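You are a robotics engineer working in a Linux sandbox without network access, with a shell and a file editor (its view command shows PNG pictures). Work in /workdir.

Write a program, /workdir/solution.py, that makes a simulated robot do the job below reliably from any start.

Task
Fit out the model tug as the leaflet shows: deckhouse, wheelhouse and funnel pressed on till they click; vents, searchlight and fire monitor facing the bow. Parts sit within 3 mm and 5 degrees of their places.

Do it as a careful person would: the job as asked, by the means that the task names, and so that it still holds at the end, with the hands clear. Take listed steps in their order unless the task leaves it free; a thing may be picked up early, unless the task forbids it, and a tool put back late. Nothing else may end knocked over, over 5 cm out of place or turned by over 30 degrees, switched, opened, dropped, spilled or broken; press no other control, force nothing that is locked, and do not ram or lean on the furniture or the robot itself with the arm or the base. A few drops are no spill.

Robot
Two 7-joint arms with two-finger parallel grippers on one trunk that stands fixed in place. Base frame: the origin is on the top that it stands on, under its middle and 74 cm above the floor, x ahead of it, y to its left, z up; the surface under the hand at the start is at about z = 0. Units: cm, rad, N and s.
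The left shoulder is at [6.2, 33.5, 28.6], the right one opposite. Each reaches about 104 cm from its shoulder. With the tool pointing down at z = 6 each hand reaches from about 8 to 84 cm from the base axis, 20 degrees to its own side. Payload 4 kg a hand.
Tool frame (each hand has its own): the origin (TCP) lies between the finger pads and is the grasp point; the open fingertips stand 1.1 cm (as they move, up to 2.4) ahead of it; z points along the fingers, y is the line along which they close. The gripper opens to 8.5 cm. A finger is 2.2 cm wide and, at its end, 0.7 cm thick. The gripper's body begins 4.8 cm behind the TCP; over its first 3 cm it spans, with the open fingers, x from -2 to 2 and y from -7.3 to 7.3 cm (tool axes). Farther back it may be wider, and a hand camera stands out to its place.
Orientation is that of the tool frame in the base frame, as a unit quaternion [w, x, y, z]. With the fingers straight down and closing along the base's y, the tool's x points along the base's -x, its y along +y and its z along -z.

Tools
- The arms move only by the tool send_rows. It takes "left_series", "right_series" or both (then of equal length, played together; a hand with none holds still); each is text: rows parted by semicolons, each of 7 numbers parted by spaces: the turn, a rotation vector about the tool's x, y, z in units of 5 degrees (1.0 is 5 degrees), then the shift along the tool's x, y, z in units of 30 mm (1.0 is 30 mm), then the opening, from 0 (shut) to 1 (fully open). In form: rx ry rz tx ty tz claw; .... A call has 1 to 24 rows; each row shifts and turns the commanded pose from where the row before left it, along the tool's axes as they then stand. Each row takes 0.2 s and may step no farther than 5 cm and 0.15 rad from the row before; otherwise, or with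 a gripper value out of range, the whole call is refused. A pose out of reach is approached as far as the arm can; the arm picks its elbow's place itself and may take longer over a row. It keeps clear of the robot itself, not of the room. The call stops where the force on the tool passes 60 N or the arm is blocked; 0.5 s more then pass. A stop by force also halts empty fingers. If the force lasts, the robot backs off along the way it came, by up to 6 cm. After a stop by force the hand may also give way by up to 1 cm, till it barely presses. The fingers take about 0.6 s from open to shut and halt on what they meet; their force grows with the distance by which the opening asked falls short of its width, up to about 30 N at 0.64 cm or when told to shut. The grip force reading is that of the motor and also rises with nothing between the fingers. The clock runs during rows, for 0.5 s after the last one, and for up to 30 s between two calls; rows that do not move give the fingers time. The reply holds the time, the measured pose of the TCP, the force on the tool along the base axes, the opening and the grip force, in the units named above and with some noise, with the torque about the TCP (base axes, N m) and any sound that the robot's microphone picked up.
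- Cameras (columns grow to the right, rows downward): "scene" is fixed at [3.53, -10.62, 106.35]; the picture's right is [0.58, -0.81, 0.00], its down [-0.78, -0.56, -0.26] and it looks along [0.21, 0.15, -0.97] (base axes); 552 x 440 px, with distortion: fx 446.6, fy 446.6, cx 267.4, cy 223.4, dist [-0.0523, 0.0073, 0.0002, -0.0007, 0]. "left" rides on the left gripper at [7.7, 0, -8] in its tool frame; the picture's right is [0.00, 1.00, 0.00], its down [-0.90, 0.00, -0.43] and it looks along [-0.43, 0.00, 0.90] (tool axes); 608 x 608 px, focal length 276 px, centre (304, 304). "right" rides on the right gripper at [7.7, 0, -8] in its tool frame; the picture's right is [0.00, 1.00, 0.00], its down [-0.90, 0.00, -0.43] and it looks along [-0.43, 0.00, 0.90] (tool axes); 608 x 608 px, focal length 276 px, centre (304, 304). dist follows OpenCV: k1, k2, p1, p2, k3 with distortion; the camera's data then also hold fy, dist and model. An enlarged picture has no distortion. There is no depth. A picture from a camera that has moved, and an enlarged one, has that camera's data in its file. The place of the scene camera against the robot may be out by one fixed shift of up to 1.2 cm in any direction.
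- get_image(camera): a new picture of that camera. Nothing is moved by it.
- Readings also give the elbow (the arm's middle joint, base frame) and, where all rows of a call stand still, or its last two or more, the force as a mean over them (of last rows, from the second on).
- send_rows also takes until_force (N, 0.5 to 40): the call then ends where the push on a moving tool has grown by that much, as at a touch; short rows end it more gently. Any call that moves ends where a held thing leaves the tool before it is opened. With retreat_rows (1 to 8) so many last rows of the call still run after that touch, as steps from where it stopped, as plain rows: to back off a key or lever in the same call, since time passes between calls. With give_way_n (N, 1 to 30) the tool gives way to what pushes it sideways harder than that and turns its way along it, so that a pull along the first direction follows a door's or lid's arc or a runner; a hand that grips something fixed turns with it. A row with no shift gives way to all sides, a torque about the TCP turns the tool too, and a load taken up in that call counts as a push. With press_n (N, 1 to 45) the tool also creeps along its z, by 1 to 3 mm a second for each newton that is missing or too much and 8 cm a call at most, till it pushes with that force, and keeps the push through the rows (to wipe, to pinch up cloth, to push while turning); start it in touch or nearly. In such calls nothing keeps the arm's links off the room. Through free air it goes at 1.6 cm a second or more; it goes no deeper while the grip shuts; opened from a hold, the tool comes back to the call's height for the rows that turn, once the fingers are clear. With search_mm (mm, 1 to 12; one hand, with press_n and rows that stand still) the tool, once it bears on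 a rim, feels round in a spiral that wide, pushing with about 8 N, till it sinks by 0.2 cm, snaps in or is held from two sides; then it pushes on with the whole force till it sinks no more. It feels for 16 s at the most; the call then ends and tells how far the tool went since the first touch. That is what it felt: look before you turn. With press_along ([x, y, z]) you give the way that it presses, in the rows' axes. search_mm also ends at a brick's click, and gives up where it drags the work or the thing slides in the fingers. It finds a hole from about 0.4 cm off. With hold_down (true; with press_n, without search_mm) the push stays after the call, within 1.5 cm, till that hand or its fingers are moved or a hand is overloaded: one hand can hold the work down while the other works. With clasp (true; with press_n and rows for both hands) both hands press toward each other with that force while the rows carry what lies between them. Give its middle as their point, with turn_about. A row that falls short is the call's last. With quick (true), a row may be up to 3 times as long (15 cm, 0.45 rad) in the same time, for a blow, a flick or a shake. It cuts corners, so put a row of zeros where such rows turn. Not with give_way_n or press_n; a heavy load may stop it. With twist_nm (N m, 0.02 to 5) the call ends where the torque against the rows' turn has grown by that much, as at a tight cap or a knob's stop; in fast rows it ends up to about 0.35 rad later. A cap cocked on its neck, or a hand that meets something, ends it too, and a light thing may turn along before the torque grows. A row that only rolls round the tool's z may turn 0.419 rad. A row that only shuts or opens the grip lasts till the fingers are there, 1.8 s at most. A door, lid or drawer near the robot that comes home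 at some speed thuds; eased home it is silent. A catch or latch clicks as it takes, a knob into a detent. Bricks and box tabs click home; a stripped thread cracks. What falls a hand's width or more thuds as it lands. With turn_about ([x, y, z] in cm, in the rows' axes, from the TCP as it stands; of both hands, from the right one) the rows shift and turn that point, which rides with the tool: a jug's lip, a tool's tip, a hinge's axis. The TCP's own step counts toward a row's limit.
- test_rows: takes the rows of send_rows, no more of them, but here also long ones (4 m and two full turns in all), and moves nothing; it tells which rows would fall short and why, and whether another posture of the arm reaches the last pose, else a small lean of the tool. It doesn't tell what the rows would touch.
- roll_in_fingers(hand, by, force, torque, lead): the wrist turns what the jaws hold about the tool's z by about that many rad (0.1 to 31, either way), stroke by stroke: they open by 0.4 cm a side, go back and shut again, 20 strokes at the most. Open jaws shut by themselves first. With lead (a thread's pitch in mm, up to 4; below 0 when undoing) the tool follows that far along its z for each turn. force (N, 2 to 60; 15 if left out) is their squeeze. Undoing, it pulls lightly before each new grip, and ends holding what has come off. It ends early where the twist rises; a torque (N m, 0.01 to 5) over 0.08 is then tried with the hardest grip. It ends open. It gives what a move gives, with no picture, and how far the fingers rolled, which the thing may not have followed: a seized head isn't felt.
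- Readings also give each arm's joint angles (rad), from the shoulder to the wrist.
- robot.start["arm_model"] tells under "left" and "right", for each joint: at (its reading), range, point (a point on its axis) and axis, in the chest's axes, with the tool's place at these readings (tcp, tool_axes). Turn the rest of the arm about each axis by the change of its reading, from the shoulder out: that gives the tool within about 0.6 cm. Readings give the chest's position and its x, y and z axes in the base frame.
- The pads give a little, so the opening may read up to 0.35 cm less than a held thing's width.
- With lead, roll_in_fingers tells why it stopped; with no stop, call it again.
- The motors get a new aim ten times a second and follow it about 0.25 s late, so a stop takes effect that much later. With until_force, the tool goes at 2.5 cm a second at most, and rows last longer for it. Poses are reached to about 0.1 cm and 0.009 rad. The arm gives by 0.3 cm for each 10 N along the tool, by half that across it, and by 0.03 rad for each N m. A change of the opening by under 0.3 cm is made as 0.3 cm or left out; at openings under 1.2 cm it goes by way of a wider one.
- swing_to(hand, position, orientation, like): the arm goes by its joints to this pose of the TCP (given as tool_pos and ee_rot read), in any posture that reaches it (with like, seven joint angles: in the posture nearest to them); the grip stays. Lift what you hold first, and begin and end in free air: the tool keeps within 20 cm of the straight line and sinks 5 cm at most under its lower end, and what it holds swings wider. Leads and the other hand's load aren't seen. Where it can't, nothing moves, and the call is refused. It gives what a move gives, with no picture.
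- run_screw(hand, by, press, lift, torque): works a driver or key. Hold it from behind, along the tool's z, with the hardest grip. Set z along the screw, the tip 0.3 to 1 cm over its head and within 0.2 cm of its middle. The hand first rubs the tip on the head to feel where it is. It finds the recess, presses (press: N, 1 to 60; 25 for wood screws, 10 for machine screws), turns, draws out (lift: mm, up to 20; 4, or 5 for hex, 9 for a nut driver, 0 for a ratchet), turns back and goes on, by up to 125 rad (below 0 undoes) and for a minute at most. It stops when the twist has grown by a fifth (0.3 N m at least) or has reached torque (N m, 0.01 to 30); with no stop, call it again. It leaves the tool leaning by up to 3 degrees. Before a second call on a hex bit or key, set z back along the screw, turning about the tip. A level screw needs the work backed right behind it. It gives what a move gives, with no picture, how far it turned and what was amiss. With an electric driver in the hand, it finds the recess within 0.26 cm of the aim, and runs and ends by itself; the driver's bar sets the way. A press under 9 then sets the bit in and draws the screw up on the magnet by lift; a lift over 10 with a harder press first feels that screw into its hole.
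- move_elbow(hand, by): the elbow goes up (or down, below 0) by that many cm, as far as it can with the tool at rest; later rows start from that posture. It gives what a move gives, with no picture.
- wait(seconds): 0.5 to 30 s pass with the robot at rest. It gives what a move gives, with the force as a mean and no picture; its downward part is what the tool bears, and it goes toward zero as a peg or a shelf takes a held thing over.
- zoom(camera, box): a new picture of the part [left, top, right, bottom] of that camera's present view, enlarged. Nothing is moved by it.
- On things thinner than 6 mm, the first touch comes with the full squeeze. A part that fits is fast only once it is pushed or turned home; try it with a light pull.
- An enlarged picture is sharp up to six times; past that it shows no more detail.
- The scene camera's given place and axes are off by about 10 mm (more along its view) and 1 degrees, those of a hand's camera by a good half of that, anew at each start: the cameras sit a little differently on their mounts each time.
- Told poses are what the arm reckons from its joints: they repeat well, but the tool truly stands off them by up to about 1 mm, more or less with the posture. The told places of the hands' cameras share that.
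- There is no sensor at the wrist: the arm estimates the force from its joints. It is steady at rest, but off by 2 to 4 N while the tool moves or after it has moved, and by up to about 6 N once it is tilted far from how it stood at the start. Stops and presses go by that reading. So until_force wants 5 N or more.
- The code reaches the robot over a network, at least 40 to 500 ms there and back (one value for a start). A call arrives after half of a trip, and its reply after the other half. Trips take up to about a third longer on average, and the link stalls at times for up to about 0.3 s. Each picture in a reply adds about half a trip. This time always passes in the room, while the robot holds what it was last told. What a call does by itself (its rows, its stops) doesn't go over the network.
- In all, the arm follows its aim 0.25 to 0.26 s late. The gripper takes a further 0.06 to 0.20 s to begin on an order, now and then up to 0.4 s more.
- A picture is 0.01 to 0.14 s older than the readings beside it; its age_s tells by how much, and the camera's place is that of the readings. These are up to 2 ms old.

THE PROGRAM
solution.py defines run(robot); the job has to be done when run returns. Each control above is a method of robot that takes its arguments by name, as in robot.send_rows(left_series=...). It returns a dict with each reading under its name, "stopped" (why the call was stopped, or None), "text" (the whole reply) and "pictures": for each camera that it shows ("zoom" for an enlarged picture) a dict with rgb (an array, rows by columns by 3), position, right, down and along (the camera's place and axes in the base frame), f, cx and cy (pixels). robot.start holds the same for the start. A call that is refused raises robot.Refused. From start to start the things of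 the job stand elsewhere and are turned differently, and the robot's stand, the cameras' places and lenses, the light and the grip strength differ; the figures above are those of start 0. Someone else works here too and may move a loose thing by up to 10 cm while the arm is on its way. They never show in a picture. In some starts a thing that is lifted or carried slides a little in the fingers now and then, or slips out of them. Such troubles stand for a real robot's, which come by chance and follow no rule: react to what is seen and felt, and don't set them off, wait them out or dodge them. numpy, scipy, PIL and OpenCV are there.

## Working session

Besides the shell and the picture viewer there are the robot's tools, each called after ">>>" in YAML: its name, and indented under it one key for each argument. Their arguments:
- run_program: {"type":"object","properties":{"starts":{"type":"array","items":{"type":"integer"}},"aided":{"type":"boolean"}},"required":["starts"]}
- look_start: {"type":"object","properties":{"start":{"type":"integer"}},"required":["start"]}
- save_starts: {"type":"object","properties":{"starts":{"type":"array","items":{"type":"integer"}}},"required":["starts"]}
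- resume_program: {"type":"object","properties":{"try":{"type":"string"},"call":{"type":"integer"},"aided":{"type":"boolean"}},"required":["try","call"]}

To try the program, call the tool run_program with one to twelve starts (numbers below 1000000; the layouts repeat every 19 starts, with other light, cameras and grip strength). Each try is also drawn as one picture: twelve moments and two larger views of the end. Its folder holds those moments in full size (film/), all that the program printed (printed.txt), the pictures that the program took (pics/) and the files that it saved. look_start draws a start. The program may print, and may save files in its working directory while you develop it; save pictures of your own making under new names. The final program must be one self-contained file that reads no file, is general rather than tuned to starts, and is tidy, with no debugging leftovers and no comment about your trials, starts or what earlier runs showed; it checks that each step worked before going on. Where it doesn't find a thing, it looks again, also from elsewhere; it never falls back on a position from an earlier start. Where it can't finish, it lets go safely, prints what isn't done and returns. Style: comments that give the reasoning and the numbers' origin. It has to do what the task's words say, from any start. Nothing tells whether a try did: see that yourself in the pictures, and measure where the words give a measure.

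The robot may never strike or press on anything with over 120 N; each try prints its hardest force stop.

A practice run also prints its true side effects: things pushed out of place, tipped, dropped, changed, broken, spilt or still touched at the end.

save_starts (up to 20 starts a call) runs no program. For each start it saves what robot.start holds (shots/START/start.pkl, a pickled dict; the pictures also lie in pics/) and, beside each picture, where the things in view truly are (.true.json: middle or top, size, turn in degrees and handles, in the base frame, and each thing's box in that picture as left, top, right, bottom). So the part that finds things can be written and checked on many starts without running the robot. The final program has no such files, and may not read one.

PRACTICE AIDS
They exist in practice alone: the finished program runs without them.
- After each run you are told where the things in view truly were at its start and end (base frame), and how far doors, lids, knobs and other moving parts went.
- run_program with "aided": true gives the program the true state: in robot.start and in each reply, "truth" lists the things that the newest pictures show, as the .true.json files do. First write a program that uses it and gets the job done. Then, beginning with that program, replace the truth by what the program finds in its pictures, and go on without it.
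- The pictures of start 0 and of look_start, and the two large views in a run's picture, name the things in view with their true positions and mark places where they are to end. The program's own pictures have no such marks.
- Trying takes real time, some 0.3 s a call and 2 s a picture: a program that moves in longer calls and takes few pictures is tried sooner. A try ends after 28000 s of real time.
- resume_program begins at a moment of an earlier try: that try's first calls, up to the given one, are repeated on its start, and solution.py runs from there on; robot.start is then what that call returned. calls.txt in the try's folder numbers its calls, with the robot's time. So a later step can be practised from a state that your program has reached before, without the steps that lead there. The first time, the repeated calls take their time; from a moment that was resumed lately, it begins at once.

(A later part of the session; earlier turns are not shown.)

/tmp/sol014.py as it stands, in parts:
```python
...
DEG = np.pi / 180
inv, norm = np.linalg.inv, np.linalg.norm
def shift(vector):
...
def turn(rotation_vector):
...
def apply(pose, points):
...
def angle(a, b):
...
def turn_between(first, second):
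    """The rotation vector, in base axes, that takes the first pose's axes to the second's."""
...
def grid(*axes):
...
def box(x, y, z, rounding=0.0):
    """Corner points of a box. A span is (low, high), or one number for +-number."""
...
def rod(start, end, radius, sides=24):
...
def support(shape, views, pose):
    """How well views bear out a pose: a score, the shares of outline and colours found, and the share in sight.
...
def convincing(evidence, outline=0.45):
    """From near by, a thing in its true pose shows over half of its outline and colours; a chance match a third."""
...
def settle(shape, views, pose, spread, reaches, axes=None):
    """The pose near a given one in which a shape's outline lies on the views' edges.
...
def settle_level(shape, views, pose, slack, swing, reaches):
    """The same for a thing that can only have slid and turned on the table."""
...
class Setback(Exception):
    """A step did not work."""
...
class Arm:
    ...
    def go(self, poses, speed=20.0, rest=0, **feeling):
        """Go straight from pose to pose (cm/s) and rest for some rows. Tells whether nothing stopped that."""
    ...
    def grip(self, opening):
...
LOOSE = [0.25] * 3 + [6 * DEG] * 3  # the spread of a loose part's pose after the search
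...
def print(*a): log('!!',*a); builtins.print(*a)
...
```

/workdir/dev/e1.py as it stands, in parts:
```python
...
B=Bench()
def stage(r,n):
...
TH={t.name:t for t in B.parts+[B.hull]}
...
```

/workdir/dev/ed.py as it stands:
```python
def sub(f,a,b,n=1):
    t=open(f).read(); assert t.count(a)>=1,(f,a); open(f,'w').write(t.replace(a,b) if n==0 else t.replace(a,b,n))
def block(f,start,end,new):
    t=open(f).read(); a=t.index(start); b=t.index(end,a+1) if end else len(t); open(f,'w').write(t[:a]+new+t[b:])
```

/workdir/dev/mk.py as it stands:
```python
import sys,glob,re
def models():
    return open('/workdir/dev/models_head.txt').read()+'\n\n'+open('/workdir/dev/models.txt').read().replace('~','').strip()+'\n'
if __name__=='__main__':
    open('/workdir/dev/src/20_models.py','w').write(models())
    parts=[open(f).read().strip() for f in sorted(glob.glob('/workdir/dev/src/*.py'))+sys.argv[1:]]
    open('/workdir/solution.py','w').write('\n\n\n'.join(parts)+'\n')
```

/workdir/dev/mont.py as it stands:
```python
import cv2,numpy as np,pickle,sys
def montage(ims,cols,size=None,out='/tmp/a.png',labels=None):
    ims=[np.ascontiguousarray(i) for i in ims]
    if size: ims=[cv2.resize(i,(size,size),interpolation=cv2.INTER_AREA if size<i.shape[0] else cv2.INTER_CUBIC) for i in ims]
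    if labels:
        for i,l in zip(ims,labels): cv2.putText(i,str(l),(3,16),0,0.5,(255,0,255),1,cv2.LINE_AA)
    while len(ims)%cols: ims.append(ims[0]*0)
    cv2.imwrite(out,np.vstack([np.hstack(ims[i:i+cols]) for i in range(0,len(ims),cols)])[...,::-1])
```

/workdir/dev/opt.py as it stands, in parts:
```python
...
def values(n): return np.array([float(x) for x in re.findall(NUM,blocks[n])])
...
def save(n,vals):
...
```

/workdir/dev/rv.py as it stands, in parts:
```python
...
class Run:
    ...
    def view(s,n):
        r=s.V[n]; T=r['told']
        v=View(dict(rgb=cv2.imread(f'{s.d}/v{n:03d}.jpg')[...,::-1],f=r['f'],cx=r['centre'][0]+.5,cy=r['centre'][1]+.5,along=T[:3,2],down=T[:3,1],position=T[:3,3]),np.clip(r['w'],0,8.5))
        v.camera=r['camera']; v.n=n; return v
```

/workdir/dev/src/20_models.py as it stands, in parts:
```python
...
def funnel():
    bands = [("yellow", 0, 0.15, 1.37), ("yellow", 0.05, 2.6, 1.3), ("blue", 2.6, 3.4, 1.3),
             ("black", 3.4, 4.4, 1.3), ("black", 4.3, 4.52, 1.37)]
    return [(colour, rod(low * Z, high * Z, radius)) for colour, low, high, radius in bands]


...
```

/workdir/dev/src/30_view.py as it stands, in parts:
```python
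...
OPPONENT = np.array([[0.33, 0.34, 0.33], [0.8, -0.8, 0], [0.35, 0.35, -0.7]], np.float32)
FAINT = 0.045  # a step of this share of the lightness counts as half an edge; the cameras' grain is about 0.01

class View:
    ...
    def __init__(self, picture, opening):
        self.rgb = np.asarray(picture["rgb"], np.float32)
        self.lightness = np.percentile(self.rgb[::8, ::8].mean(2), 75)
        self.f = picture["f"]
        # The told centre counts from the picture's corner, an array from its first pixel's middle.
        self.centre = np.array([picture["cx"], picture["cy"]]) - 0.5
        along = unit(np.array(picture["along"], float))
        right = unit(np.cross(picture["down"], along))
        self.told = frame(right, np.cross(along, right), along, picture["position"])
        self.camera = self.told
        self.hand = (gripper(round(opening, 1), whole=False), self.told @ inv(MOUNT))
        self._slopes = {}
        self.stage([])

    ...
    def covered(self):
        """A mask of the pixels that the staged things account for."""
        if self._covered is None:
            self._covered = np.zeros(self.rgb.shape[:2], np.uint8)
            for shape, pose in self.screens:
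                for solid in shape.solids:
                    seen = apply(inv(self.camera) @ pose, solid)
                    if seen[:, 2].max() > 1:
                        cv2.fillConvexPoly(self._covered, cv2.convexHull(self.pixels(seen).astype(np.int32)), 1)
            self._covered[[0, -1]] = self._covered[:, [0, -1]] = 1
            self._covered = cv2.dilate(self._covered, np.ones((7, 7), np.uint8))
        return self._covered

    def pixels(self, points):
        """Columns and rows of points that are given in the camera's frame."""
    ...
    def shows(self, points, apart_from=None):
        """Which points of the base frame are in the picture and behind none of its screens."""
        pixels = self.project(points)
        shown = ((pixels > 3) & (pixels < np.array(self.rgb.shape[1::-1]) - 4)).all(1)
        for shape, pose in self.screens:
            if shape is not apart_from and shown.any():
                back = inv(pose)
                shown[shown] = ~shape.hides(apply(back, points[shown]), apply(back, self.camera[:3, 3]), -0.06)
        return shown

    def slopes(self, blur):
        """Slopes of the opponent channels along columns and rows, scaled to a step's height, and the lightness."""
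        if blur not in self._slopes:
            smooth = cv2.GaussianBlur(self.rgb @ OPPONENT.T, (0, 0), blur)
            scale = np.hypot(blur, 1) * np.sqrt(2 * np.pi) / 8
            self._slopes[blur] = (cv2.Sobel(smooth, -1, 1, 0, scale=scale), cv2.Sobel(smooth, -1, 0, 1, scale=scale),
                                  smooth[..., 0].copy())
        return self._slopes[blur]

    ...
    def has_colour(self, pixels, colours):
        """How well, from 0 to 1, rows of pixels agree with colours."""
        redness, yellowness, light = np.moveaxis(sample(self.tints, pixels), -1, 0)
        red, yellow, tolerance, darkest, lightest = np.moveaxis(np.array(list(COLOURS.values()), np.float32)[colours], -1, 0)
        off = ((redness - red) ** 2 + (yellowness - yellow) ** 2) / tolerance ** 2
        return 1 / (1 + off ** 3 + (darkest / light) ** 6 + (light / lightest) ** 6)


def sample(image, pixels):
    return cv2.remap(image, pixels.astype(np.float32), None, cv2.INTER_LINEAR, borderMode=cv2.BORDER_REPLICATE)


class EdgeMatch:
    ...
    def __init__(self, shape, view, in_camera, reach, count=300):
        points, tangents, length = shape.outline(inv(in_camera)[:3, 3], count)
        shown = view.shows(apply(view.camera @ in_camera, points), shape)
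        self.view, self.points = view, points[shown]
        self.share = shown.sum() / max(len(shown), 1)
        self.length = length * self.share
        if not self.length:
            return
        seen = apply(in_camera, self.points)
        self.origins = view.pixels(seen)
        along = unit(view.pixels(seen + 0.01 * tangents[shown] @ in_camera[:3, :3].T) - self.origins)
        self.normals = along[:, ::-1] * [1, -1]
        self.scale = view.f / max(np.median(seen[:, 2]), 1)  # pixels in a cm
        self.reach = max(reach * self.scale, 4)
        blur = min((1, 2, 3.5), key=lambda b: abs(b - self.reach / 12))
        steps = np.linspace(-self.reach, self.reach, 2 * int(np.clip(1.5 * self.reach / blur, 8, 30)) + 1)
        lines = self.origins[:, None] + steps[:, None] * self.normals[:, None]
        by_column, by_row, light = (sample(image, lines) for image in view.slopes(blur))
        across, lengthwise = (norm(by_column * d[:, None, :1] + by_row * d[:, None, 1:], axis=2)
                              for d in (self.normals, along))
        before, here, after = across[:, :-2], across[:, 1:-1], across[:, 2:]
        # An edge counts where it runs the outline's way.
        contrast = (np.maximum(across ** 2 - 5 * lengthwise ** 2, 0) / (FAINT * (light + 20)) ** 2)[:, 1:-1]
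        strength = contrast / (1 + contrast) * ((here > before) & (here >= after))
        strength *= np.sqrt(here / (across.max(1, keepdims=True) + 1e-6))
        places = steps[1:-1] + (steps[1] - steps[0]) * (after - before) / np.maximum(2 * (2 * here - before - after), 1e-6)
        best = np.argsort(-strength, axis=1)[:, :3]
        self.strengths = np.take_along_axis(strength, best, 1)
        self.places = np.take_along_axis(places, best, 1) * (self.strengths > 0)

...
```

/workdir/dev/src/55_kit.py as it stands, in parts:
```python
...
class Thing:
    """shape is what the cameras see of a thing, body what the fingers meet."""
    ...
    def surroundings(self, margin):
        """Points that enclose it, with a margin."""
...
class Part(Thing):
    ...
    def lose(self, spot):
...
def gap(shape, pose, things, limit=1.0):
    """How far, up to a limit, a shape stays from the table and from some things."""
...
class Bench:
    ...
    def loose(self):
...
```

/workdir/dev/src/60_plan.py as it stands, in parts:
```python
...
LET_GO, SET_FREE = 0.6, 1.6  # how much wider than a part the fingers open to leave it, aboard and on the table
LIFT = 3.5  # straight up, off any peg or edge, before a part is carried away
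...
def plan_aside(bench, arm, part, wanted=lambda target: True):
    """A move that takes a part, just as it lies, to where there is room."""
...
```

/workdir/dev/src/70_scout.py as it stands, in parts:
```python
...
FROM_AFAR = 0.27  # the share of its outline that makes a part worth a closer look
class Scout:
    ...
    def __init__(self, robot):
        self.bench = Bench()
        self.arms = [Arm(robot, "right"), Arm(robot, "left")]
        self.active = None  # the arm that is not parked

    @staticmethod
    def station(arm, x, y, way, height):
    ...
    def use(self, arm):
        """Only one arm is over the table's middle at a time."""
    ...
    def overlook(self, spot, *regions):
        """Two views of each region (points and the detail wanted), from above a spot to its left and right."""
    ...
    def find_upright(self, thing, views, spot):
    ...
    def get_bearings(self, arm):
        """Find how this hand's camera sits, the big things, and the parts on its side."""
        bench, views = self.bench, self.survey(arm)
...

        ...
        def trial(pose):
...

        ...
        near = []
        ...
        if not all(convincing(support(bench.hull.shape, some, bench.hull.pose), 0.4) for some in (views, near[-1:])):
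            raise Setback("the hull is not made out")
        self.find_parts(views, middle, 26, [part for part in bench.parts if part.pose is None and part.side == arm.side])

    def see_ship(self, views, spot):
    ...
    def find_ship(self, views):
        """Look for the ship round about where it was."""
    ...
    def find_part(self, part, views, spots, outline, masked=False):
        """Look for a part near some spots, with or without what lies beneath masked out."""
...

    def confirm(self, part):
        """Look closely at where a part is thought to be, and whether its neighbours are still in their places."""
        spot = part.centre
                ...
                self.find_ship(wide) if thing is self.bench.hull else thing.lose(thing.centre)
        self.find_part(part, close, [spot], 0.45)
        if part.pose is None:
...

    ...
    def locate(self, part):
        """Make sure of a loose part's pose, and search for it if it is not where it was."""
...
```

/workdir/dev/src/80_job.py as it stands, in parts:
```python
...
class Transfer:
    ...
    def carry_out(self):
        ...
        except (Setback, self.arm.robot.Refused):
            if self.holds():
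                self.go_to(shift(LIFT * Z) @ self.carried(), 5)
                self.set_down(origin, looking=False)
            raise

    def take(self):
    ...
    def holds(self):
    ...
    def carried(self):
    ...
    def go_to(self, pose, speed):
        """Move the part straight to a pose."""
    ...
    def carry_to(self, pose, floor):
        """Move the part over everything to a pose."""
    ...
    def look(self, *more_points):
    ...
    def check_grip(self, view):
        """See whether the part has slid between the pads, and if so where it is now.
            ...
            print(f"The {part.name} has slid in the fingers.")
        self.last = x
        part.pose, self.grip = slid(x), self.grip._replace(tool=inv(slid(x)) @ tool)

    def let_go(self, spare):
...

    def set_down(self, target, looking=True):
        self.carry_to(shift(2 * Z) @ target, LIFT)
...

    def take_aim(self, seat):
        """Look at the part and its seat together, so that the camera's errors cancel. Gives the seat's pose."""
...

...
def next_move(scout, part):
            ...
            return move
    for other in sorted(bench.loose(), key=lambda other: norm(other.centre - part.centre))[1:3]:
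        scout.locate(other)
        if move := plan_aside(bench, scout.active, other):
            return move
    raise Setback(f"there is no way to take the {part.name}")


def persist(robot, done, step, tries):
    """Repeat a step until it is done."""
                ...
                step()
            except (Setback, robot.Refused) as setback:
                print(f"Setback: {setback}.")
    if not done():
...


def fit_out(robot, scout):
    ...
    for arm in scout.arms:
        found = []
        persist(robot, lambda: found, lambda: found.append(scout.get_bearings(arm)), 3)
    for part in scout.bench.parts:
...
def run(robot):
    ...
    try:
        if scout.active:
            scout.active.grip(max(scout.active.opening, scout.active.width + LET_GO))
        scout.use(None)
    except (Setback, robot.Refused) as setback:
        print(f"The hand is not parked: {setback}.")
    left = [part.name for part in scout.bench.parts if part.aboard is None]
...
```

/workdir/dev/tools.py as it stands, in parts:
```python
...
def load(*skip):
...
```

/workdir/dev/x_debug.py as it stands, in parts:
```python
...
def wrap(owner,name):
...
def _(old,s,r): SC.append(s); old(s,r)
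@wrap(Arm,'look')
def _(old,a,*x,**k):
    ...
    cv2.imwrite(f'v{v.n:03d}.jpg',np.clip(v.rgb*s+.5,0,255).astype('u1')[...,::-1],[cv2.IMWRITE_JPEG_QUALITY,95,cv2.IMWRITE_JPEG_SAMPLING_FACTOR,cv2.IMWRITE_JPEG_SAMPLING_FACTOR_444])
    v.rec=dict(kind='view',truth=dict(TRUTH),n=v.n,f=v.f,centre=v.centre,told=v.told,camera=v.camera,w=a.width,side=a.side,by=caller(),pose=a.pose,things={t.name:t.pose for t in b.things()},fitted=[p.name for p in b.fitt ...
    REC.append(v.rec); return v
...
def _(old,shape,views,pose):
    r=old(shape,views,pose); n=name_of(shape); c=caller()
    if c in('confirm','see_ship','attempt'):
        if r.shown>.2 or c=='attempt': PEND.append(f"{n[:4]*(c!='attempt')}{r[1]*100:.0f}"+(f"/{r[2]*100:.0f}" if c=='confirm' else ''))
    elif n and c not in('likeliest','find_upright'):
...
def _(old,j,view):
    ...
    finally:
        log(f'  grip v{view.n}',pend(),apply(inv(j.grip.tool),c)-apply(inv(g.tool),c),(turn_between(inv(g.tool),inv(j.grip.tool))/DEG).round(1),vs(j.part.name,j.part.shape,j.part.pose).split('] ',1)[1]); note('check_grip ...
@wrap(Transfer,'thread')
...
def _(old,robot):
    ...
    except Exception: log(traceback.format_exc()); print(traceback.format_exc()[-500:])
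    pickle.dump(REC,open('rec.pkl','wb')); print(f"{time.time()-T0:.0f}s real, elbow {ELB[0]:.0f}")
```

```bash
cd /workdir/dev; export OMP_NUM_THREADS=1; python3 opt2.py '014*' funnel 2>&1 | tail -2 & cat > b1.py <<'E'
from e1 import *
for d in sys.argv[1:]:
    r=Run(d); out=[]
    for f in r.F:
        if f['by']=='find_part' and len(f['views'])==2 and f['views'][1]==f['views'][0]+2:
            ns=[n+1 for n in f['views']]; stage(r,ns[1]); W=[r.view(n) for n in ns]; B.stage(W)
            for t in [*B.boards.values(),B.hull]:
                pose=settle_level(t.shape,W,t.pose,.1,DEG,[.3,.2]); e=support(t.shape,W,pose)
                if e.shown>.25: 
                    e2=support(t.shape,W,settle_level(t.shape,W,shift((3,2,0))@t.pose,.1,DEG,[.3,.2]))
                    out.append(f"{t.name[0]}{e[1]*100:.0f}/{e[2]*100:.0f}/{e[3]*100:.0f}~{e2[1]*100:.0f}")
    print(' '.join(out))
E
python3 b1.py 014_start190 014_start197; wait
```

```text
2 [0.15 1.37 2.6  1.3  3.4  1.3  1.3  4.3  4.52 1.37] 
  [0.07 1.37 2.64 1.3  3.45 1.29 1.27 4.4  4.55 1.35]
l80/96/71~5 r82/98/74~1 r71/97/39~1 r78/98/94~2 l81/97/74~2 h61/86/50~5 l81/95/86~5 l85/98/55~1 l88/97/62~1 l84/98/88~5 l85/99/64~6 l89/98/85~2 l85/98/90~3 l88/98/95~2 r80/97/92~1 r71/98/74~1 r82/98/78~2 r83/99/74~2 h78/84/27~15 r81/99/95~2
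l86/95/68~7 r85/98/82~3 l83/97/60~5 l84/97/62~12 l90/96/90~7 l89/97/92~8 l77/96/60~2 h67/81/68~8 l86/96/80~4 h74/85/49~15 l85/97/79~4 h62/86/49~15 l86/96/81~4 h71/85/49~16 l83/98/76~8 l85/96/91~8 l82/97/75~8 r77/98/89~1 r69/98/60~2 r85/99/89~4 r84/98/60~1 r89/99/89~1 r87/98/67~0 r85/99/98~0 l80/97/36~0 r82/97/66~3 h67/75/79~6
```

```bash
cd /workdir/dev; python3 - <<'E'
from ed import *
block('models.txt','    bands = [("yellow", 0, ~0.15','    return [(colour, rod(low','''    bands = [("yellow", 0, ~0.08, ~1.37), ("yellow", 0.05, ~2.64, ~1.3), ("blue", 2.64, ~3.45, ~1.3),
             ("black", 3.45, 4.45, ~1.3), ("black", ~4.4, ~4.55, ~1.36)]
''')
f='src/70_scout.py'
block(f,'    def confirm','        self.find_part(part, close','''    def check_neighbours(self, part, views):
        """Make sure that the things round a part are still in their places."""
        bench = self.bench
        for thing in [bench.hull, *bench.boards.values(), *(other for other in bench.loose() if other is not part)]:
            bench.stage(views)
            evidence = support(thing.shape, views, settle_level(thing.shape, views, thing.pose, 0.1, DEG, [0.3, 0.2]))
            if evidence.shown < 0.5 or convincing(evidence, FROM_AFAR):
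                continue
            if thing is bench.hull:
                self.find_ship(views)
            elif thing in bench.parts:
                thing.lose(thing.centre)
            else:
                self.find_upright(thing, views, thing.centre)

    def confirm(self, part):
        """Look closely at where a part is thought to be. Tells whether it is there."""
        spot = part.centre
        close, wide = self.overlook(spot, (part.surroundings(3), 0), (spot + box(15, 15, 0), 18))
        self.check_neighbours(part, wide)
''')
sub(f,'''        self.active = None  # the arm that is not parked
''','''        self.active = None  # the arm that is not parked
        self.calibrated = []  # the arms whose cameras are known
''')
sub(f,'''            raise Setback("the hull is not made out")
''','''            raise Setback("the hull is not made out")
        self.calibrated.append(arm)
''')
f='src/80_job.py'
sub(f,'''        found = []
        persist(robot, lambda: found, lambda: found.append(scout.get_bearings(arm)), 3)''','''        persist(robot, lambda: arm in scout.calibrated, lambda: scout.get_bearings(arm), 3)''')
sub(f,'''    for other in sorted(bench.loose(), key=lambda other: norm(other.centre - part.centre))[1:3]:
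        scout.locate(other)
        if move := plan_aside(bench, scout.active, other):
            return move
''','''    gaps = {other: gap(part.body, shift(9 * Z) @ part.pose, [Thing(other.name, other.body, shift(9 * Z) @ other.pose)], 6)
            for other in bench.loose() if other is not part}
    for other in sorted((other for other in gaps if gaps[other] < 6), key=gaps.get):
        scout.locate(other)
        if move := plan_aside(bench, scout.active, other):
            return move
''')
sub(f,'''    gaps = {other: gap(part.body, shift(9 * Z) @ part.pose, [Thing(other.name, other.body, shift(9 * Z) @ other.pose)], 6)
            for other in bench.loose() if other is not part}
''','''    gaps = {other: norm(other.centre - part.centre) - other.shape.radius - part.shape.radius
            for other in bench.loose() if other is not part}
''')
sub(f,'gaps[other] < 6','gaps[other] < 5')
sub(f,'''            if self.holds():
                self.go_to(shift(LIFT * Z) @ self.carried(), 5)
                self.set_down(origin, looking=False)
            raise
''','''            if self.holds():
                self.put_back(origin)
            raise
''')
block(f,'    def set_down','    def take_aim','''    def lay(self, target):
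        """Lower the part until it touches, and leave it there."""
        self.arm.go([shift(height * Z) @ target @ self.grip.tool for height in (1, -0.4)], 1, until_force=5)
        self.let_go(SET_FREE)
        self.part.pose = target

    def set_down(self, target):
        self.carry_to(shift(2 * Z) @ target, LIFT)
        self.check_grip(self.look())
        self.lay(target)

    def put_back(self, origin):
        """Leave the part where it came from, or failing that on whatever is beneath it."""
        try:
            self.go_to(shift(LIFT * Z) @ self.carried(), 5)
            self.carry_to(shift(LIFT * Z) @ origin, LIFT)
            self.lay(origin)
        finally:
            if self.holds():
                self.lay(shift(-self.carried()[2, 3] * Z) @ self.carried())

''')
block(f,'''    try:
        if scout.active:''','''    except (Setback, robot.Refused) as setback:
        print(f"The hand is not''','''    try:
        scout.use(None)
''')
sub('x_debug.py',"c in('confirm','see_ship','attempt')","c in('check_neighbours','see_ship','attempt')"); sub('x_debug.py',"if c=='confirm'","if c=='check_neighbours'")
sub('x_debug.py',"        if r.shown>.2 or c=='attempt':","        n=n or 'board'\n        if r.shown>.2 or c=='attempt':")
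sub('x_debug.py',"apply(inv(j.grip.tool),c)-apply(inv(g.tool),c),(turn_between(inv(g.tool),inv(j.grip.tool))/DEG).round(1),","apply(inv(j.grip.tool),c)-apply(inv(g.tool),c),(turn_between(inv(g.tool),inv(j.grip.tool))/DEG).round(1),f'w={j.arm.width}',")
sub(f,"        self.last = x\n","")
E
python3 mk.py x_debug.py; export OMP_NUM_THREADS=1; python3 p1.py 1 2 4 6 7 > /tmp/1 & python3 p1.py 9 10 12 14 17 > /tmp/2; wait; cat /tmp/1 /tmp/2
```

```text
1: deckh(y) windl(x) winch(y) lifeb(x8,8) flags(y8,8) port (x) starb(x24,24) funne<92>(x~8,8)<92>(x41,52)(x~) wheel(y) roof(y) fire (y) searc(x24,24) mast(x8,8)  21s
2: deckh<9>(y9,0) windl<24>(x18,39)(x) winch(y24,24) lifeb(x8,8) flags(y8,8) port <90>(x~48,42)(x) starb(y~18,18 33s)(x) funne(x~) wheel(y) roof<21>(x13,8) fire (y) searc(x) mast(x)  51s
4: deckh(y) windl(x8,8) winch(y16,16t)(y) lifeb(x16,16) flags(y24,24) port (x) starb(y24,24) funne<92>(x~24,24)<92>(x~48,44)(x) wheel(x8,8) roof(y) fire (y8,8) searc(x24,24) mast(x)  21s
6: deckh(y) windl<25>(x17,8) winch(y32,32) lifeb<6>(x9,8) flags(y8,8) port (x) starb(x) funne(x~16,16) wheel(x8,8) roof<17>(x17,0) fire (y) searc(x) mast(x)  8s
7: deckh(y) windl(x8,8) winch(y8,8) lifeb(x16,16) flags(y8,8) port (x) starb(x) funne(x~16,16) wheel(y) roof(y) fire (y) searc<89>(x2,2)<89>(x48,41)(x) mast(x)  9s
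9: deckh(y) windl(x) winch(y8,8) lifeb(x8,8) flags(y8,8) port (x) starb(x16,16) funne(y) wheel(y) roof(y8,8) fire (y16,16) searc(x) mast(x)  14s
10: deckh(y) windl(x8,8) winch(y48,48)(y) lifeb(x24,24) flags(x16,16)(y8,8) port (x16,16) starb(x8,8) funne(y) wheel<22>(y22,0) roof(y) fire (y8,8) searc(x24,24) mast(x)  17s
12: deckh(y) windl(x) winch(y8,8)(y) lifeb<81>(y0,53 d0.7)<28>(y12,16) flags(y16,16) port (x16,16) starb(x) funne(x16,16) wheel(x8,8) roof(y24,24) fire (y8,8) searc(x32,32) mast(x)  11s
14: deckh(y) windl<24>(x20,8) winch(y8,8) lifeb(x0,0 10s) flags(y8,8) port <58>(x~24,24 14s)<58>(x50,8) starb(x16,16) funne(y) wheel(y) roof(y) fire (y8,8) searc(x) mast(x8,8)  29s
17: deckh(y) windl<28>(x22,16) winch(y16,16) lifeb(y24,24t) flags(y8,8) port (x) starb(x24,24) funne(x) wheel(y) roof(y) fire (y32,32) searc(y16,16) mast(x)  7s
```

>>> run_program:
  starts: [210,211,212,213,214,215,216,219,221,223,225,226]
  aided: true

```text
start 210: the program ran to its end; ended at 1439 s after 901 calls; force stops 0; side effects: none; picture: runs/016_start210/film.png
truly, at the start (base frame, cm): tug hull on its plinth middle [28.8, -1.7, 3.8], turned -78.0 degrees; wheelhouse roof middle [30.1, -38.0, 1.8], turned -144.0 degrees; red fire monitor middle [38.0, -29.7, 2.2], turned -24.0 degrees; yellow mast middle [23.2, -22.2, 5.0], turned 72.0 degrees; cowl vent middle [46.6, 34.0, 2.5], turned -144.0 degrees; cowl vent middle [23.0, 29.5, 1.6], turned -38.0 degrees; green anchor windlass middle [44.8, -31.5, 1.9], turned -127.0 degrees; blue towing winch middle [33.6, 18.3, 2.3], turned -36.0 degrees; orange lifeboat middle [29.6, 27.8, 2.0], turned -91.0 degrees; flagstaff middle [29.4, 21.9, 3.6], turned -91.0 degrees; white deckhouse middle [42.9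, 24.5, 2.5], turned 72.0 degrees; brown wheelhouse middle [32.7, -26.3, 2.4], turned -40.0 degrees; yellow funnel middle [21.9, 20.6, 1.3], turned -95.0 degrees; tug leaflet middle [59.5, -9.4, 13.3], turned -85.0 degrees; wheelhouse board middle [35.4, -29.5, 0.8], turned -90.0 degrees; deckhouse board middle [35.8, 27.7, 0.8], turned -91.0 degrees
truly, at the end (base frame, cm): tug hull on its plinth middle [28.8, -1.7, 3.8], turned -78.0 degrees; wheelhouse roof middle [29.7, -6.1, 11.9], turned -79.0 degrees; brass searchlight middle [28.6, -6.6, 13.2], turned -79.0 degrees; red fire monitor middle [31.0, -6.7, 13.3], turned -79.0 degrees; yellow mast middle [29.1, -3.1, 13.6], turned 98.0 degrees; cowl vent middle [29.3, 2.8, 10.2], turned -77.0 degrees; cowl vent middle [26.6, 2.3, 10.2], turned -79.0 degrees; green anchor windlass middle [30.9, -11.7, 7.2], turned -78.0 degrees; blue towing winch middle [27.2, 5.9, 7.6], turned -78.0 degrees; orange lifeboat middle [26.6, 9.3, 7.3], turned -79.0 degrees; flagstaff middle [25.9, 12.5, 8.9], turned -79.0 degrees; white deckhouse middle [28.9, -2.2, 7.8], turned -78.0 degrees; brown wheelhouse middle [29.7, -6.0, 10.1], turned -78.0 degrees; yellow funnel middle [28.5, -0.2, 10.9], turned 51.0 degrees; blue t-shirt middle [35.9, 55.1, 3.9], its own corners (two of the hem, then the upper outer ends) [[27.8, 55.6, 0.6], [35.4, 57.4, 0.5], [37.5, 45.3, 0.5], [29.8, 62.4, 0.7]], the middle of its top edge [45.1, 49.9, 0.6], 17% lying open; wheelhouse board middle [35.4, -29.5, 0.8], turned -90.0 degrees
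The deckhouse has slid in the fingers.
Setback: the funnel slipped out of the fingers.
The funnel has slid in the fingers.
The funnel has slid in the fingers.
The tug is fitted out.
off: ['mast [ 0.1  0.  -0. ] y-4 t0']
3469s real, elbow -36

start 211: the program did not end by itself; ended at 71 s after 45 calls; force stops 0; side effects: none; picture: runs/016_start211/film.png
truly, at the start (base frame, cm): tug hull on its plinth middle [30.7, -0.8, 3.8], turned 60.0 degrees; wheelhouse roof middle [39.4, -40.6, 1.6], turned -178.0 degrees; brass searchlight middle [33.8, -36.4, 2.1], turned 8.0 degrees; red fire monitor middle [31.6, -32.7, 2.2], turned 42.0 degrees; yellow mast middle [34.0, -21.5, 5.9], turned -32.0 degrees; cowl vent middle [24.0, 36.9, 2.5], turned 71.0 degrees; cowl vent middle [23.1, 15.3, 0.6], turned 160.0 degrees; green anchor windlass middle [22.9, -30.1, 1.6], turned -108.0 degrees; blue towing winch middle [28.0, 33.7, 2.3], turned -89.0 degrees; orange lifeboat middle [28.1, 27.5, 2.0], turned -89.0 degrees; flagstaff middle [28.1, 21.6, 3.6], turned -89.0 degrees; white deckhouse middle [46.4, 30.1, 2.3], turned 59.0 degrees; brown wheelhouse middle [41.1, -22.4, 2.4], turned -54.0 degrees; yellow funnel middle [34.7, 23.7, 3.2], turned 9.0 degrees; tug leaflet middle [61.4, -4.7, 13.3], turned -85.0 degrees; wheelhouse board middle [34.8, -30.0, 0.8], turned -90.0 degrees
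truly, at the end (base frame, cm): tug hull on its plinth middle [30.7, -0.8, 3.8], turned 60.0 degrees; wheelhouse roof middle [39.4, -40.6, 1.6], turned -178.0 degrees; brass searchlight middle [33.8, -36.4, 2.1], turned 8.0 degrees; red fire monitor middle [31.6, -32.7, 2.2], turned 42.0 degrees; yellow mast middle [34.0, -21.5, 5.9], turned -32.0 degrees; cowl vent middle [24.0, 36.9, 2.5], turned 71.0 degrees; cowl vent middle [23.1, 15.3, 0.6], turned 160.0 degrees; green anchor windlass middle [22.9, -30.1, 1.6], turned -108.0 degrees; blue towing winch middle [28.0, 33.7, 2.3], turned -89.0 degrees; orange lifeboat middle [28.1, 27.5, 2.0], turned -89.0 degrees; flagstaff middle [28.1, 21.6, 3.6], turned -89.0 degrees; white deckhouse middle [46.4, 30.1, 2.3], turned 59.0 degrees; brown wheelhouse middle [41.1, -22.4, 2.4], turned -54.0 degrees; yellow funnel middle [34.7, 23.7, 3.2], turned 9.0 degrees; blue t-shirt middle [35.9, 55.1, 3.9], its own corners (two of the hem, then the upper outer ends) [[27.8, 55.6, 0.6], [35.4, 57.4, 0.5], [37.5, 45.3, 0.5], [29.8, 62.4, 0.7]], the middle of its top edge [45.1, 49.9, 0.6], 17% lying open; deckhouse board middle [34.3, 27.6, 0.8], turned -89.0 degrees

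start 212: the simulator could not run this start; take another

start 213: the simulator could not run this start; take another

start 214: the simulator could not run this start; take another

start 215: the simulator could not run this start; take another

start 216: the simulator could not run this start; take another

start 219: the simulator could not run this start; take another

start 221: the program ran to its end; ended at 1890 s after 908 calls; force stops 0; side effects: none; picture: runs/016_start221/film.png
truly, at the start (base frame, cm): tug hull on its plinth middle [25.0, -3.6, 3.8], turned -14.0 degrees; wheelhouse roof middle [19.1, -28.9, 1.8], turned -149.0 degrees; brass searchlight middle [27.3, -32.3, 2.1], turned -2.0 degrees; red fire monitor middle [25.8, -37.2, 2.2], turned -5.0 degrees; yellow mast middle [33.4, -28.3, 5.9], turned 155.0 degrees; cowl vent middle [33.9, 22.0, 2.5], turned -138.0 degrees; cowl vent middle [19.4, 22.9, 2.5], turned -123.0 degrees; green anchor windlass middle [39.0, -39.6, 1.9], turned -31.0 degrees; blue towing winch middle [27.6, 19.4, 2.3], turned -44.0 degrees; orange lifeboat middle [16.9, 11.6, 0.9], turned -107.0 degrees; flagstaff middle [23.1, 21.4, 3.6], turned -94.0 degrees; white deckhouse middle [40.2, 31.5, 2.5], turned 33.0 degrees; brown wheelhouse middle [38.2, -26.3, 2.4], turned 89.0 degrees; yellow funnel middle [26.8, 35.7, 3.2], turned 31.0 degrees; tug leaflet middle [55.4, -5.3, 13.3], turned -97.0 degrees; wheelhouse board middle [29.8, -30.0, 0.8], turned -90.0 degrees
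truly, at the end (base frame, cm): tug hull on its plinth middle [25.0, -3.6, 3.8], turned -14.0 degrees; wheelhouse roof middle [29.3, -4.6, 11.9], turned -15.0 degrees; brass searchlight middle [29.3, -5.9, 13.2], turned -13.0 degrees; red fire monitor middle [30.4, -3.7, 13.3], turned -15.0 degrees; yellow mast middle [26.4, -3.9, 13.6], turned 166.0 degrees; cowl vent middle [20.4, -3.9, 10.2], turned -14.0 degrees; cowl vent middle [21.1, -1.2, 10.2], turned -14.0 degrees; green anchor windlass middle [34.9, -6.0, 7.2], turned -14.0 degrees; blue towing winch middle [17.4, -1.7, 7.6], turned -13.0 degrees; orange lifeboat middle [14.1, -0.9, 7.3], turned 166.0 degrees; flagstaff middle [11.0, -0.1, 8.9], turned -16.0 degrees; white deckhouse middle [25.5, -3.7, 7.8], turned -14.0 degrees; brown wheelhouse middle [29.2, -4.6, 10.1], turned -14.0 degrees; yellow funnel middle [23.5, -3.2, 10.9], turned 75.0 degrees; blue t-shirt middle [30.9, 55.1, 3.9], its own corners (two of the hem, then the upper outer ends) [[22.8, 55.6, 0.6], [30.4, 57.4, 0.5], [32.5, 45.3, 0.5], [24.8, 62.4, 0.7]], the middle of its top edge [40.1, 49.9, 0.6], 17% lying open; wheelhouse board middle [29.8, -30.0, 0.8], turned -90.0 degrees
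The flagstaff does not sit right.
The tug is fitted out.
off: []
3786s real, elbow -51

start 223: the program ran to its end; ended at 1583 s after 886 calls; force stops 0; side effects: none; picture: runs/016_start223/film.png
truly, at the start (base frame, cm): tug hull on its plinth middle [24.0, 5.2, 3.8], turned -137.0 degrees; wheelhouse roof middle [43.9, -29.9, 1.8], turned 100.0 degrees; brass searchlight middle [46.5, -18.8, 1.2], turned -65.0 degrees; red fire monitor middle [28.9, -35.0, 2.2], turned -155.0 degrees; yellow mast middle [23.9, -22.1, 5.9], turned -168.0 degrees; cowl vent middle [25.2, 27.1, 2.5], turned -149.0 degrees; cowl vent middle [43.1, 43.4, 1.7], turned 172.0 degrees; green anchor windlass middle [44.4, -35.9, 1.6], turned 136.0 degrees; blue towing winch middle [26.3, 35.1, 2.3], turned -137.0 degrees; orange lifeboat middle [34.4, 22.2, 2.0], turned 86.0 degrees; flagstaff middle [28.6, 26.1, 3.6], turned -90.0 degrees; white deckhouse middle [43.4, 31.8, 2.5], turned 3.0 degrees; brown wheelhouse middle [41.6, -19.8, 2.4], turned -90.0 degrees; yellow funnel middle [33.5, 28.1, 3.2], turned 102.0 degrees; wheelhouse board middle [34.8, -25.0, 0.8], turned -90.0 degrees; deckhouse board middle [34.8, 32.0, 0.8], turned -90.0 degrees
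truly, at the end (base frame, cm): tug hull on its plinth middle [24.0, 5.2, 3.8], turned -137.0 degrees; wheelhouse roof middle [20.7, 2.2, 11.9], turned -139.0 degrees; brass searchlight middle [19.7, 2.8, 13.2], turned -136.0 degrees; red fire monitor middle [20.9, 0.7, 13.3], turned -139.0 degrees; yellow mast middle [23.0, 4.3, 13.6], turned -137.0 degrees; cowl vent middle [26.3, 9.2, 10.2], turned -136.0 degrees; cowl vent middle [28.2, 7.2, 10.2], turned -134.0 degrees; green anchor windlass middle [16.6, -1.7, 7.2], turned -137.0 degrees; blue towing winch middle [29.7, 10.5, 7.6], turned -137.0 degrees; orange lifeboat middle [32.2, 12.9, 7.3], turned 43.0 degrees; flagstaff middle [34.6, 15.1, 8.9], turned -137.0 degrees; white deckhouse middle [23.6, 4.9, 7.8], turned -137.0 degrees; brown wheelhouse middle [20.8, 2.2, 10.1], turned -137.0 degrees; yellow funnel middle [25.1, 6.2, 10.9], turned -21.0 degrees; deckhouse board middle [34.8, 31.9, 0.8], turned -90.0 degrees; wheelhouse board middle [34.8, -25.0, 0.8], turned -90.0 degrees
The deckhouse has slid in the fingers.
Setback: the fingers did not get hold of the port vent.
The port vent has slid in the fingers.
The wheelhouse has slid in the fingers.
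The tug is fitted out.
off: ['port vent [0. 0. 0.] y3 t0']
3570s real, elbow -45

start 225: the program ran to its end; ended at 1562 s after 875 calls; force stops 0; side effects: none; picture: runs/016_start225/film.png
truly, at the start (base frame, cm): tug hull on its plinth middle [25.6, -0.1, 3.8], turned 54.0 degrees; wheelhouse roof middle [44.9, -32.6, 1.8], turned 115.0 degrees; brass searchlight middle [45.5, -19.1, 1.2], turned 14.0 degrees; red fire monitor middle [41.4, -19.1, 1.3], turned 26.0 degrees; yellow mast middle [24.8, -28.2, 5.9], turned 120.0 degrees; cowl vent middle [34.2, 18.0, 2.5], turned 91.0 degrees; cowl vent middle [37.1, 20.2, 2.5], turned -38.0 degrees; green anchor windlass middle [30.1, -27.9, 1.9], turned -37.0 degrees; blue towing winch middle [26.5, 30.7, 2.3], turned -90.0 degrees; orange lifeboat middle [28.6, 27.0, 2.0], turned -90.0 degrees; flagstaff middle [28.6, 21.1, 3.6], turned -90.0 degrees; white deckhouse middle [46.1, 26.2, 2.5], turned -153.0 degrees; brown wheelhouse middle [37.4, -24.5, 2.4], turned -172.0 degrees; yellow funnel middle [37.0, 34.8, 3.2], turned -50.0 degrees; tug leaflet middle [61.8, -6.8, 13.3], turned -93.0 degrees; wheelhouse board middle [34.8, -30.0, 0.8], turned -90.0 degrees
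truly, at the end (base frame, cm): tug hull on its plinth middle [25.6, -0.1, 3.8], turned 54.0 degrees; wheelhouse roof middle [28.3, 3.6, 11.9], turned 55.0 degrees; brass searchlight middle [29.4, 3.2, 13.2], turned 54.0 degrees; red fire monitor middle [27.7, 5.0, 13.3], turned 54.0 degrees; yellow mast middle [26.4, 1.0, 13.6], turned -126.0 degrees; cowl vent middle [21.9, -2.8, 10.2], turned 54.0 degrees; cowl vent middle [24.2, -4.4, 10.2], turned 57.0 degrees; green anchor windlass middle [31.6, 8.1, 7.2], turned 54.0 degrees; blue towing winch middle [21.0, -6.4, 7.6], turned -126.0 degrees; orange lifeboat middle [19.0, -9.1, 7.3], turned -126.0 degrees; flagstaff middle [17.1, -11.7, 8.9], turned 52.0 degrees; white deckhouse middle [25.9, 0.3, 7.8], turned 54.0 degrees; brown wheelhouse middle [28.2, 3.5, 10.1], turned 54.0 degrees; yellow funnel middle [24.7, -1.3, 10.9], turned -89.0 degrees; blue t-shirt middle [35.9, 55.1, 3.9], its own corners (two of the hem, then the upper outer ends) [[27.8, 55.6, 0.6], [35.4, 57.4, 0.5], [37.5, 45.3, 0.5], [29.8, 62.4, 0.7]], the middle of its top edge [45.1, 49.9, 0.6], 17% lying open; wheelhouse board middle [34.8, -30.0, 0.8], turned -90.0 degrees
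The deckhouse has slid in the fingers.
The winch has slid in the fingers.
The starboard vent has slid in the fingers.
Setback: the wheelhouse does not lie as it did.
The roof has slid in the fingers.
The tug is fitted out.
off: ['starboard vent [0.1 0.  0. ] y3 t0']
3508s real, elbow -39

start 226: the program ran to its end; ended at 1240 s after 765 calls; force stops 0; side effects: none; picture: runs/016_start226/film.png
truly, at the start (base frame, cm): tug hull on its plinth middle [21.9, -0.9, 3.8], turned -9.0 degrees; wheelhouse roof middle [38.0, -29.8, 1.8], turned 171.0 degrees; brass searchlight middle [21.7, -26.9, 2.1], turned -158.0 degrees; red fire monitor middle [20.3, -31.1, 2.2], turned -54.0 degrees; yellow mast middle [28.8, -26.4, 5.9], turned 127.0 degrees; cowl vent middle [37.4, 20.8, 2.5], turned 150.0 degrees; cowl vent middle [19.5, 24.5, 2.5], turned 97.0 degrees; green anchor windlass middle [34.2, -40.5, 1.7], turned -124.0 degrees; blue towing winch middle [26.9, 25.9, 2.3], turned -87.0 degrees; orange lifeboat middle [20.1, 29.9, 2.0], turned -7.0 degrees; flagstaff middle [22.8, 19.9, 3.6], turned -99.0 degrees; white deckhouse middle [40.0, 28.9, 2.5], turned 163.0 degrees; brown wheelhouse middle [36.3, -21.2, 2.4], turned 99.0 degrees; yellow funnel middle [28.9, 18.5, 3.2], turned 47.0 degrees; tug leaflet middle [57.7, -8.4, 13.3], turned -91.0 degrees; deckhouse board middle [29.8, 24.8, 0.8], turned -99.0 degrees
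truly, at the end (base frame, cm): tug hull on its plinth middle [21.8, -0.9, 3.8], turned -9.0 degrees; wheelhouse roof middle [26.3, -1.7, 11.9], turned -9.0 degrees; brass searchlight middle [26.4, -2.9, 13.2], turned -10.0 degrees; red fire monitor middle [27.3, -0.6, 13.3], turned -9.0 degrees; yellow mast middle [23.2, -1.2, 13.6], turned 171.0 degrees; cowl vent middle [17.8, 1.1, 10.2], turned -10.0 degrees; cowl vent middle [17.3, -1.6, 10.2], turned -9.0 degrees; green anchor windlass middle [31.9, -2.6, 7.2], turned 171.0 degrees; blue towing winch middle [14.1, 0.3, 7.6], turned -9.0 degrees; orange lifeboat middle [10.8, 0.9, 7.3], turned -9.0 degrees; flagstaff middle [7.5, 1.4, 8.9], turned -9.0 degrees; white deckhouse middle [22.3, -1.0, 7.8], turned -9.0 degrees; brown wheelhouse middle [26.2, -1.6, 10.1], turned -9.0 degrees; yellow funnel middle [20.4, -0.7, 10.9], turned 61.0 degrees; blue t-shirt middle [30.9, 55.1, 3.9], its own corners (two of the hem, then the upper outer ends) [[22.8, 55.6, 0.6], [30.4, 57.4, 0.5], [32.5, 45.3, 0.5], [24.8, 62.4, 0.7]], the middle of its top edge [40.1, 49.8, 0.6], 17% lying open; wheelhouse board middle [28.7, -30.5, 0.8], turned -82.0 degrees
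The lifeboat has slid in the fingers.
The tug is fitted out.
off: []
3192s real, elbow -60
```

```bash
cd /workdir/runs; ls -d 016*; ls 016_start211 | head -20; cat 016_start211/printed.txt; tail -3 016_start211/calls.txt | cut -c1-150; tail -3 016_start211/log.txt; for s in 212 213 219; do ls 016_start$s 2>/dev/null| wc -l; done; du -sh 016*; df -h /workdir | tail -1; free -g; cat /sys/fs/cgroup/memory.max /sys/fs/cgroup/memory.peak /sys/fs/cgroup/memory.events 2>/dev/null; nproc; ps aux --sort=-rss | head -5 | cut -c1-150
```

```text
016_start210
016_start211
016_start212
016_start213
016_start214
016_start215
016_start216
016_start219
016_start221
016_start223
016_start225
016_start226
calls.txt
film
film.png
log.txt
pics
printed.txt
solution.py
v000.jpg
v001.jpg
v002.jpg
v003.jpg
v004.jpg
43 65.1 s test_rows
44 69.0 s send_rows
45 71.0 s send_rows
  SWING right [-1.459, 0.298, -2.03, 1.834, 0.269, 1.443, 2.519] [-0.25 -0.11 -0.    1.92 -0.    1.33 -1.32]
  SWING left [-0.227, -0.108, -0.431, 1.929, -0.049, 1.306, 2.95] [-0.25 -0.11  0.    1.92  0.    1.33 -1.32]
11
8
5
160M	016_start210
17M	016_start211
19M	016_start212
13M	016_start213
9.6M	016_start214
19M	016_start215
4.9M	016_start216
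7.3M	016_start219
154M	016_start221
139M	016_start223
142M	016_start225
144M	016_start226
/dev/vda        252G  4.0G   78G   5% /
               total        used        free      shared  buff/cache   available
Mem:               3           0           3           0           0           3
Swap:              0           0           0
2
USER       PID %CPU %MEM    VSZ   RSS TTY      STAT START   TIME COMMAND
root         1  0.8  0.3  66156 13844 ?        S<Ll Dec23   2:39 /process_api --firecracker-init --addr 0.0.0.0:2024 --max-ws-buffer-size 32768 --bloc
agent     3488  0.0  0.1   7112  4240 ?        R    04:53   0:00 ps aux --sort=-rss
agent     3490  0.0  0.0   7696  3352 ?        S    04:53   0:00 cut -c1-150
```

```bash
cd /workdir/dev; export OMP_NUM_THREADS=1; cat > e5.py <<'E'
from e1 import *
out=[]
r=Run('016_start223')
for f in r.F:
    stage(r,f['views'][-1]); V=[r.view(n) for n in f['views']]; t=TH[f['name']]
    B.stage(V,t); e=support(t.shape,V,f['pose']); p=settle_level(t.shape,V,f['pose'],.1,DEG,[.2,.1]); e2=support(t.shape,V,settle(t.shape,V,shift((.9,.7,0))@f['pose']@turn(Z*.7),LOOSE,[.3,.2,.12]))
    out.append([e[1],e[2],e2[1],*p[:2,3]])
np.save(sys.argv[1],out)
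E
python3 e5.py /tmp/before.npy; cp -r src /tmp/src_before; python3 - <<'E'
from ed import *
f='src/30_view.py'
sub(f,'''        self.rgb = np.asarray(picture["rgb"], np.float32)
        self.lightness = np.percentile(self.rgb[::8, ::8].mean(2), 75)
''','''        rgb = np.asarray(picture["rgb"], np.float32)
        self.size = np.array(rgb.shape[1::-1])
        self.lightness = np.percentile(rgb[::8, ::8].mean(2), 75)
        self._smooth = {SHARPEST: cv2.GaussianBlur(cv2.transform(rgb, OPPONENT * STEPS).astype(np.int16), (0, 0), SHARPEST)}
''')
sub(f,"        self._slopes = {}\n","")
sub(f,'''FAINT = 0.045''','''STEPS = 64  # to a grey level: pictures are kept as short integers, to save memory
SHARPEST = 0.9  # the least blur, in pixels
FAINT = 0.045''')
sub(f,"np.zeros(self.rgb.shape[:2], np.uint8)","np.zeros(self.size[::-1], np.uint8)")
sub(f,"np.array(self.rgb.shape[1::-1]) - 4","self.size - 4")
block(f,'    def slopes','        red, yellow, tolerance','''    def sample(self, pixels, blur=SHARPEST):
        """The opponent channels at rows of pixels."""
        if blur not in self._smooth:
            self._smooth[blur] = cv2.GaussianBlur(self._smooth[SHARPEST], (0, 0), np.sqrt(blur ** 2 - SHARPEST ** 2))
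        return sample(self._smooth[blur], pixels) / np.float32(STEPS)

    def slopes(self, pixels, first, second, blur):
        """The slopes along two directions, as the heights of steps that would cause them, and the lightness."""
        a, b, c, d = (self.sample(pixels + i * first + j * second, blur) for i, j in grid((0.9, -0.9), (0.9, -0.9)))
        scale = step_width(blur) / 3.6
        return scale * norm(a + b - c - d, axis=2), scale * norm(a - b + c - d, axis=2), (a + b + c + d)[..., 0] / 4

    @cached_property
    def edges(self):
        """The picture's edge pixels, their directions and their strengths from 0 to 1."""
        smooth = self._smooth[SHARPEST]
        by_column, by_row = (cv2.Sobel(smooth, -1, *way, scale=step_width(SHARPEST) / STEPS) for way in ((1, 0), (0, 1)))
        rows, columns = np.nonzero(cv2.Canny(by_column, by_row, 30, 50, L2gradient=True))
        doubled = (((by_column[rows, columns] + 1j * by_row[rows, columns]) / 8) ** 2).sum(1)
        contrast = np.abs(doubled) / (FAINT * (smooth[rows, columns, 0] / STEPS + 20)) ** 2
        along = np.angle(-doubled) / 2
        return np.column_stack([columns, rows]), np.column_stack([np.cos(along), np.sin(along)]), contrast / (1 + contrast)

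    def has_colour(self, pixels, colours):
        """How well, from 0 to 1, rows of pixels agree with colours."""
        light, redness, yellowness = np.moveaxis(self.sample(pixels) / np.float32(self.lightness), -1, 0)
        redness, yellowness, light = redness / 0.8 / (light + 0.1), yellowness / 0.7 / (light + 0.1), light + 0.01
''')
sub(f,'''def sample(image, pixels):''','''def step_width(blur):
    """A step's height over its steepest slope, after a blur and the camera's own of about one pixel."""
    return float(np.hypot(blur, 1) * np.sqrt(2 * np.pi))


def sample(image, pixels):''')
sub(f,"min((1, 2, 3.5)","min((SHARPEST, 2, 3.5)")
block(f,"        by_column, by_row, light = (sample(image, lines)","        before, here","        across, lengthwise, light = view.slopes(lines, self.normals[:, None], along[:, None], blur)\n")
sub('rv.py',"        v.camera=r['camera']","        if not os.environ.get('NORGB'): v.rgb=cv2.imread(f'{s.d}/v{n:03d}.jpg')[...,::-1].astype('f4')\n        v.camera=r['camera']")
f='x_debug.py'
block(f,"@wrap(Arm,'look')","    v.rec=dict(",'''@wrap(View,'__init__')
def _(old,v,picture,w):
    old(v,picture,w); v.n=NV[0]; NV[0]+=1; rgb=picture['rgb']; s=255/max(255,np.percentile(rgb[::3,::3],99.95))
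    cv2.imwrite(f'v{v.n:03d}.jpg',cv2.convertScaleAbs(rgb,alpha=float(s))[...,::-1],[cv2.IMWRITE_JPEG_QUALITY,95,cv2.IMWRITE_JPEG_SAMPLING_FACTOR,cv2.IMWRITE_JPEG_SAMPLING_FACTOR_444])
@wrap(Arm,'look')
def _(old,a,*x,**k):
    v=old(a,*x,**k); b=SC[0].bench
''')
sub(f,'''s real, elbow {ELB[0]:.0f}")''','''s real, cpu {time.process_time():.0f}, {__import__('resource').getrusage(0).ru_maxrss//1024} MB, elbow {ELB[0]:.0f}")''')
E
python3 e5.py /tmp/after.npy & NORGB=1 python3 m1.py 016_start210; wait; python3 - <<'E'
import numpy as np
a,b=np.load('/tmp/before.npy'),np.load('/tmp/after.npy'); np.set_printoptions(precision=3,suppress=True)
print(a.mean(0),(b-a).mean(0),(b-a).std(0),(b-a).min(0),(b-a).max(0))
E
```

```text
import 87 peak 87 cpu 1
bench 137 peak 288 cpu 2
search_upright 244 peak 288 cpu 7
search_upright 244 peak 288 cpu 8
search_upright 252 peak 288 cpu 10
calibrate 252 peak 288 cpu 11
bearings 292 peak 292 cpu 44
search_upright 292 peak 292 cpu 49
search_upright 292 peak 292 cpu 50
search_upright 292 peak 292 cpu 52
calibrate 292 peak 292 cpu 53
bearings 293 peak 307 cpu 90
deckh[42.91 24.43  2.53] windl[ 44.79 -31.66   1.91] winch[33.58 18.31  2.3 ] lifeb[29.59 27.88  2.03] flags[29.44 21.89  3.64] port [46.69 34.02  2.49] starb[23.01 29.53  1.59] funne[21.85 20.63  1.4 ] wheel[ 32.7  -26.37   2.41] roof[ 30.15 -38.13   1.8 ] fire [ 38.11 -29.83   2.16] searc[ 23.   -27.2    1.23] mast[ 23.2  -22.3    5.01] hull[28.78 -1.77  3.84]
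confirm 293 peak 307 cpu 92
grippers 294 peak 307 cpu 95
[ 0.738  0.799  0.109 29.575  6.207] [ 0.013 -0.     0.012  0.    -0.   ] [0.012 0.002 0.043 0.002 0.002] [-0.025 -0.008 -0.317 -0.011 -0.011] [0.058 0.006 0.215 0.009 0.008]
```

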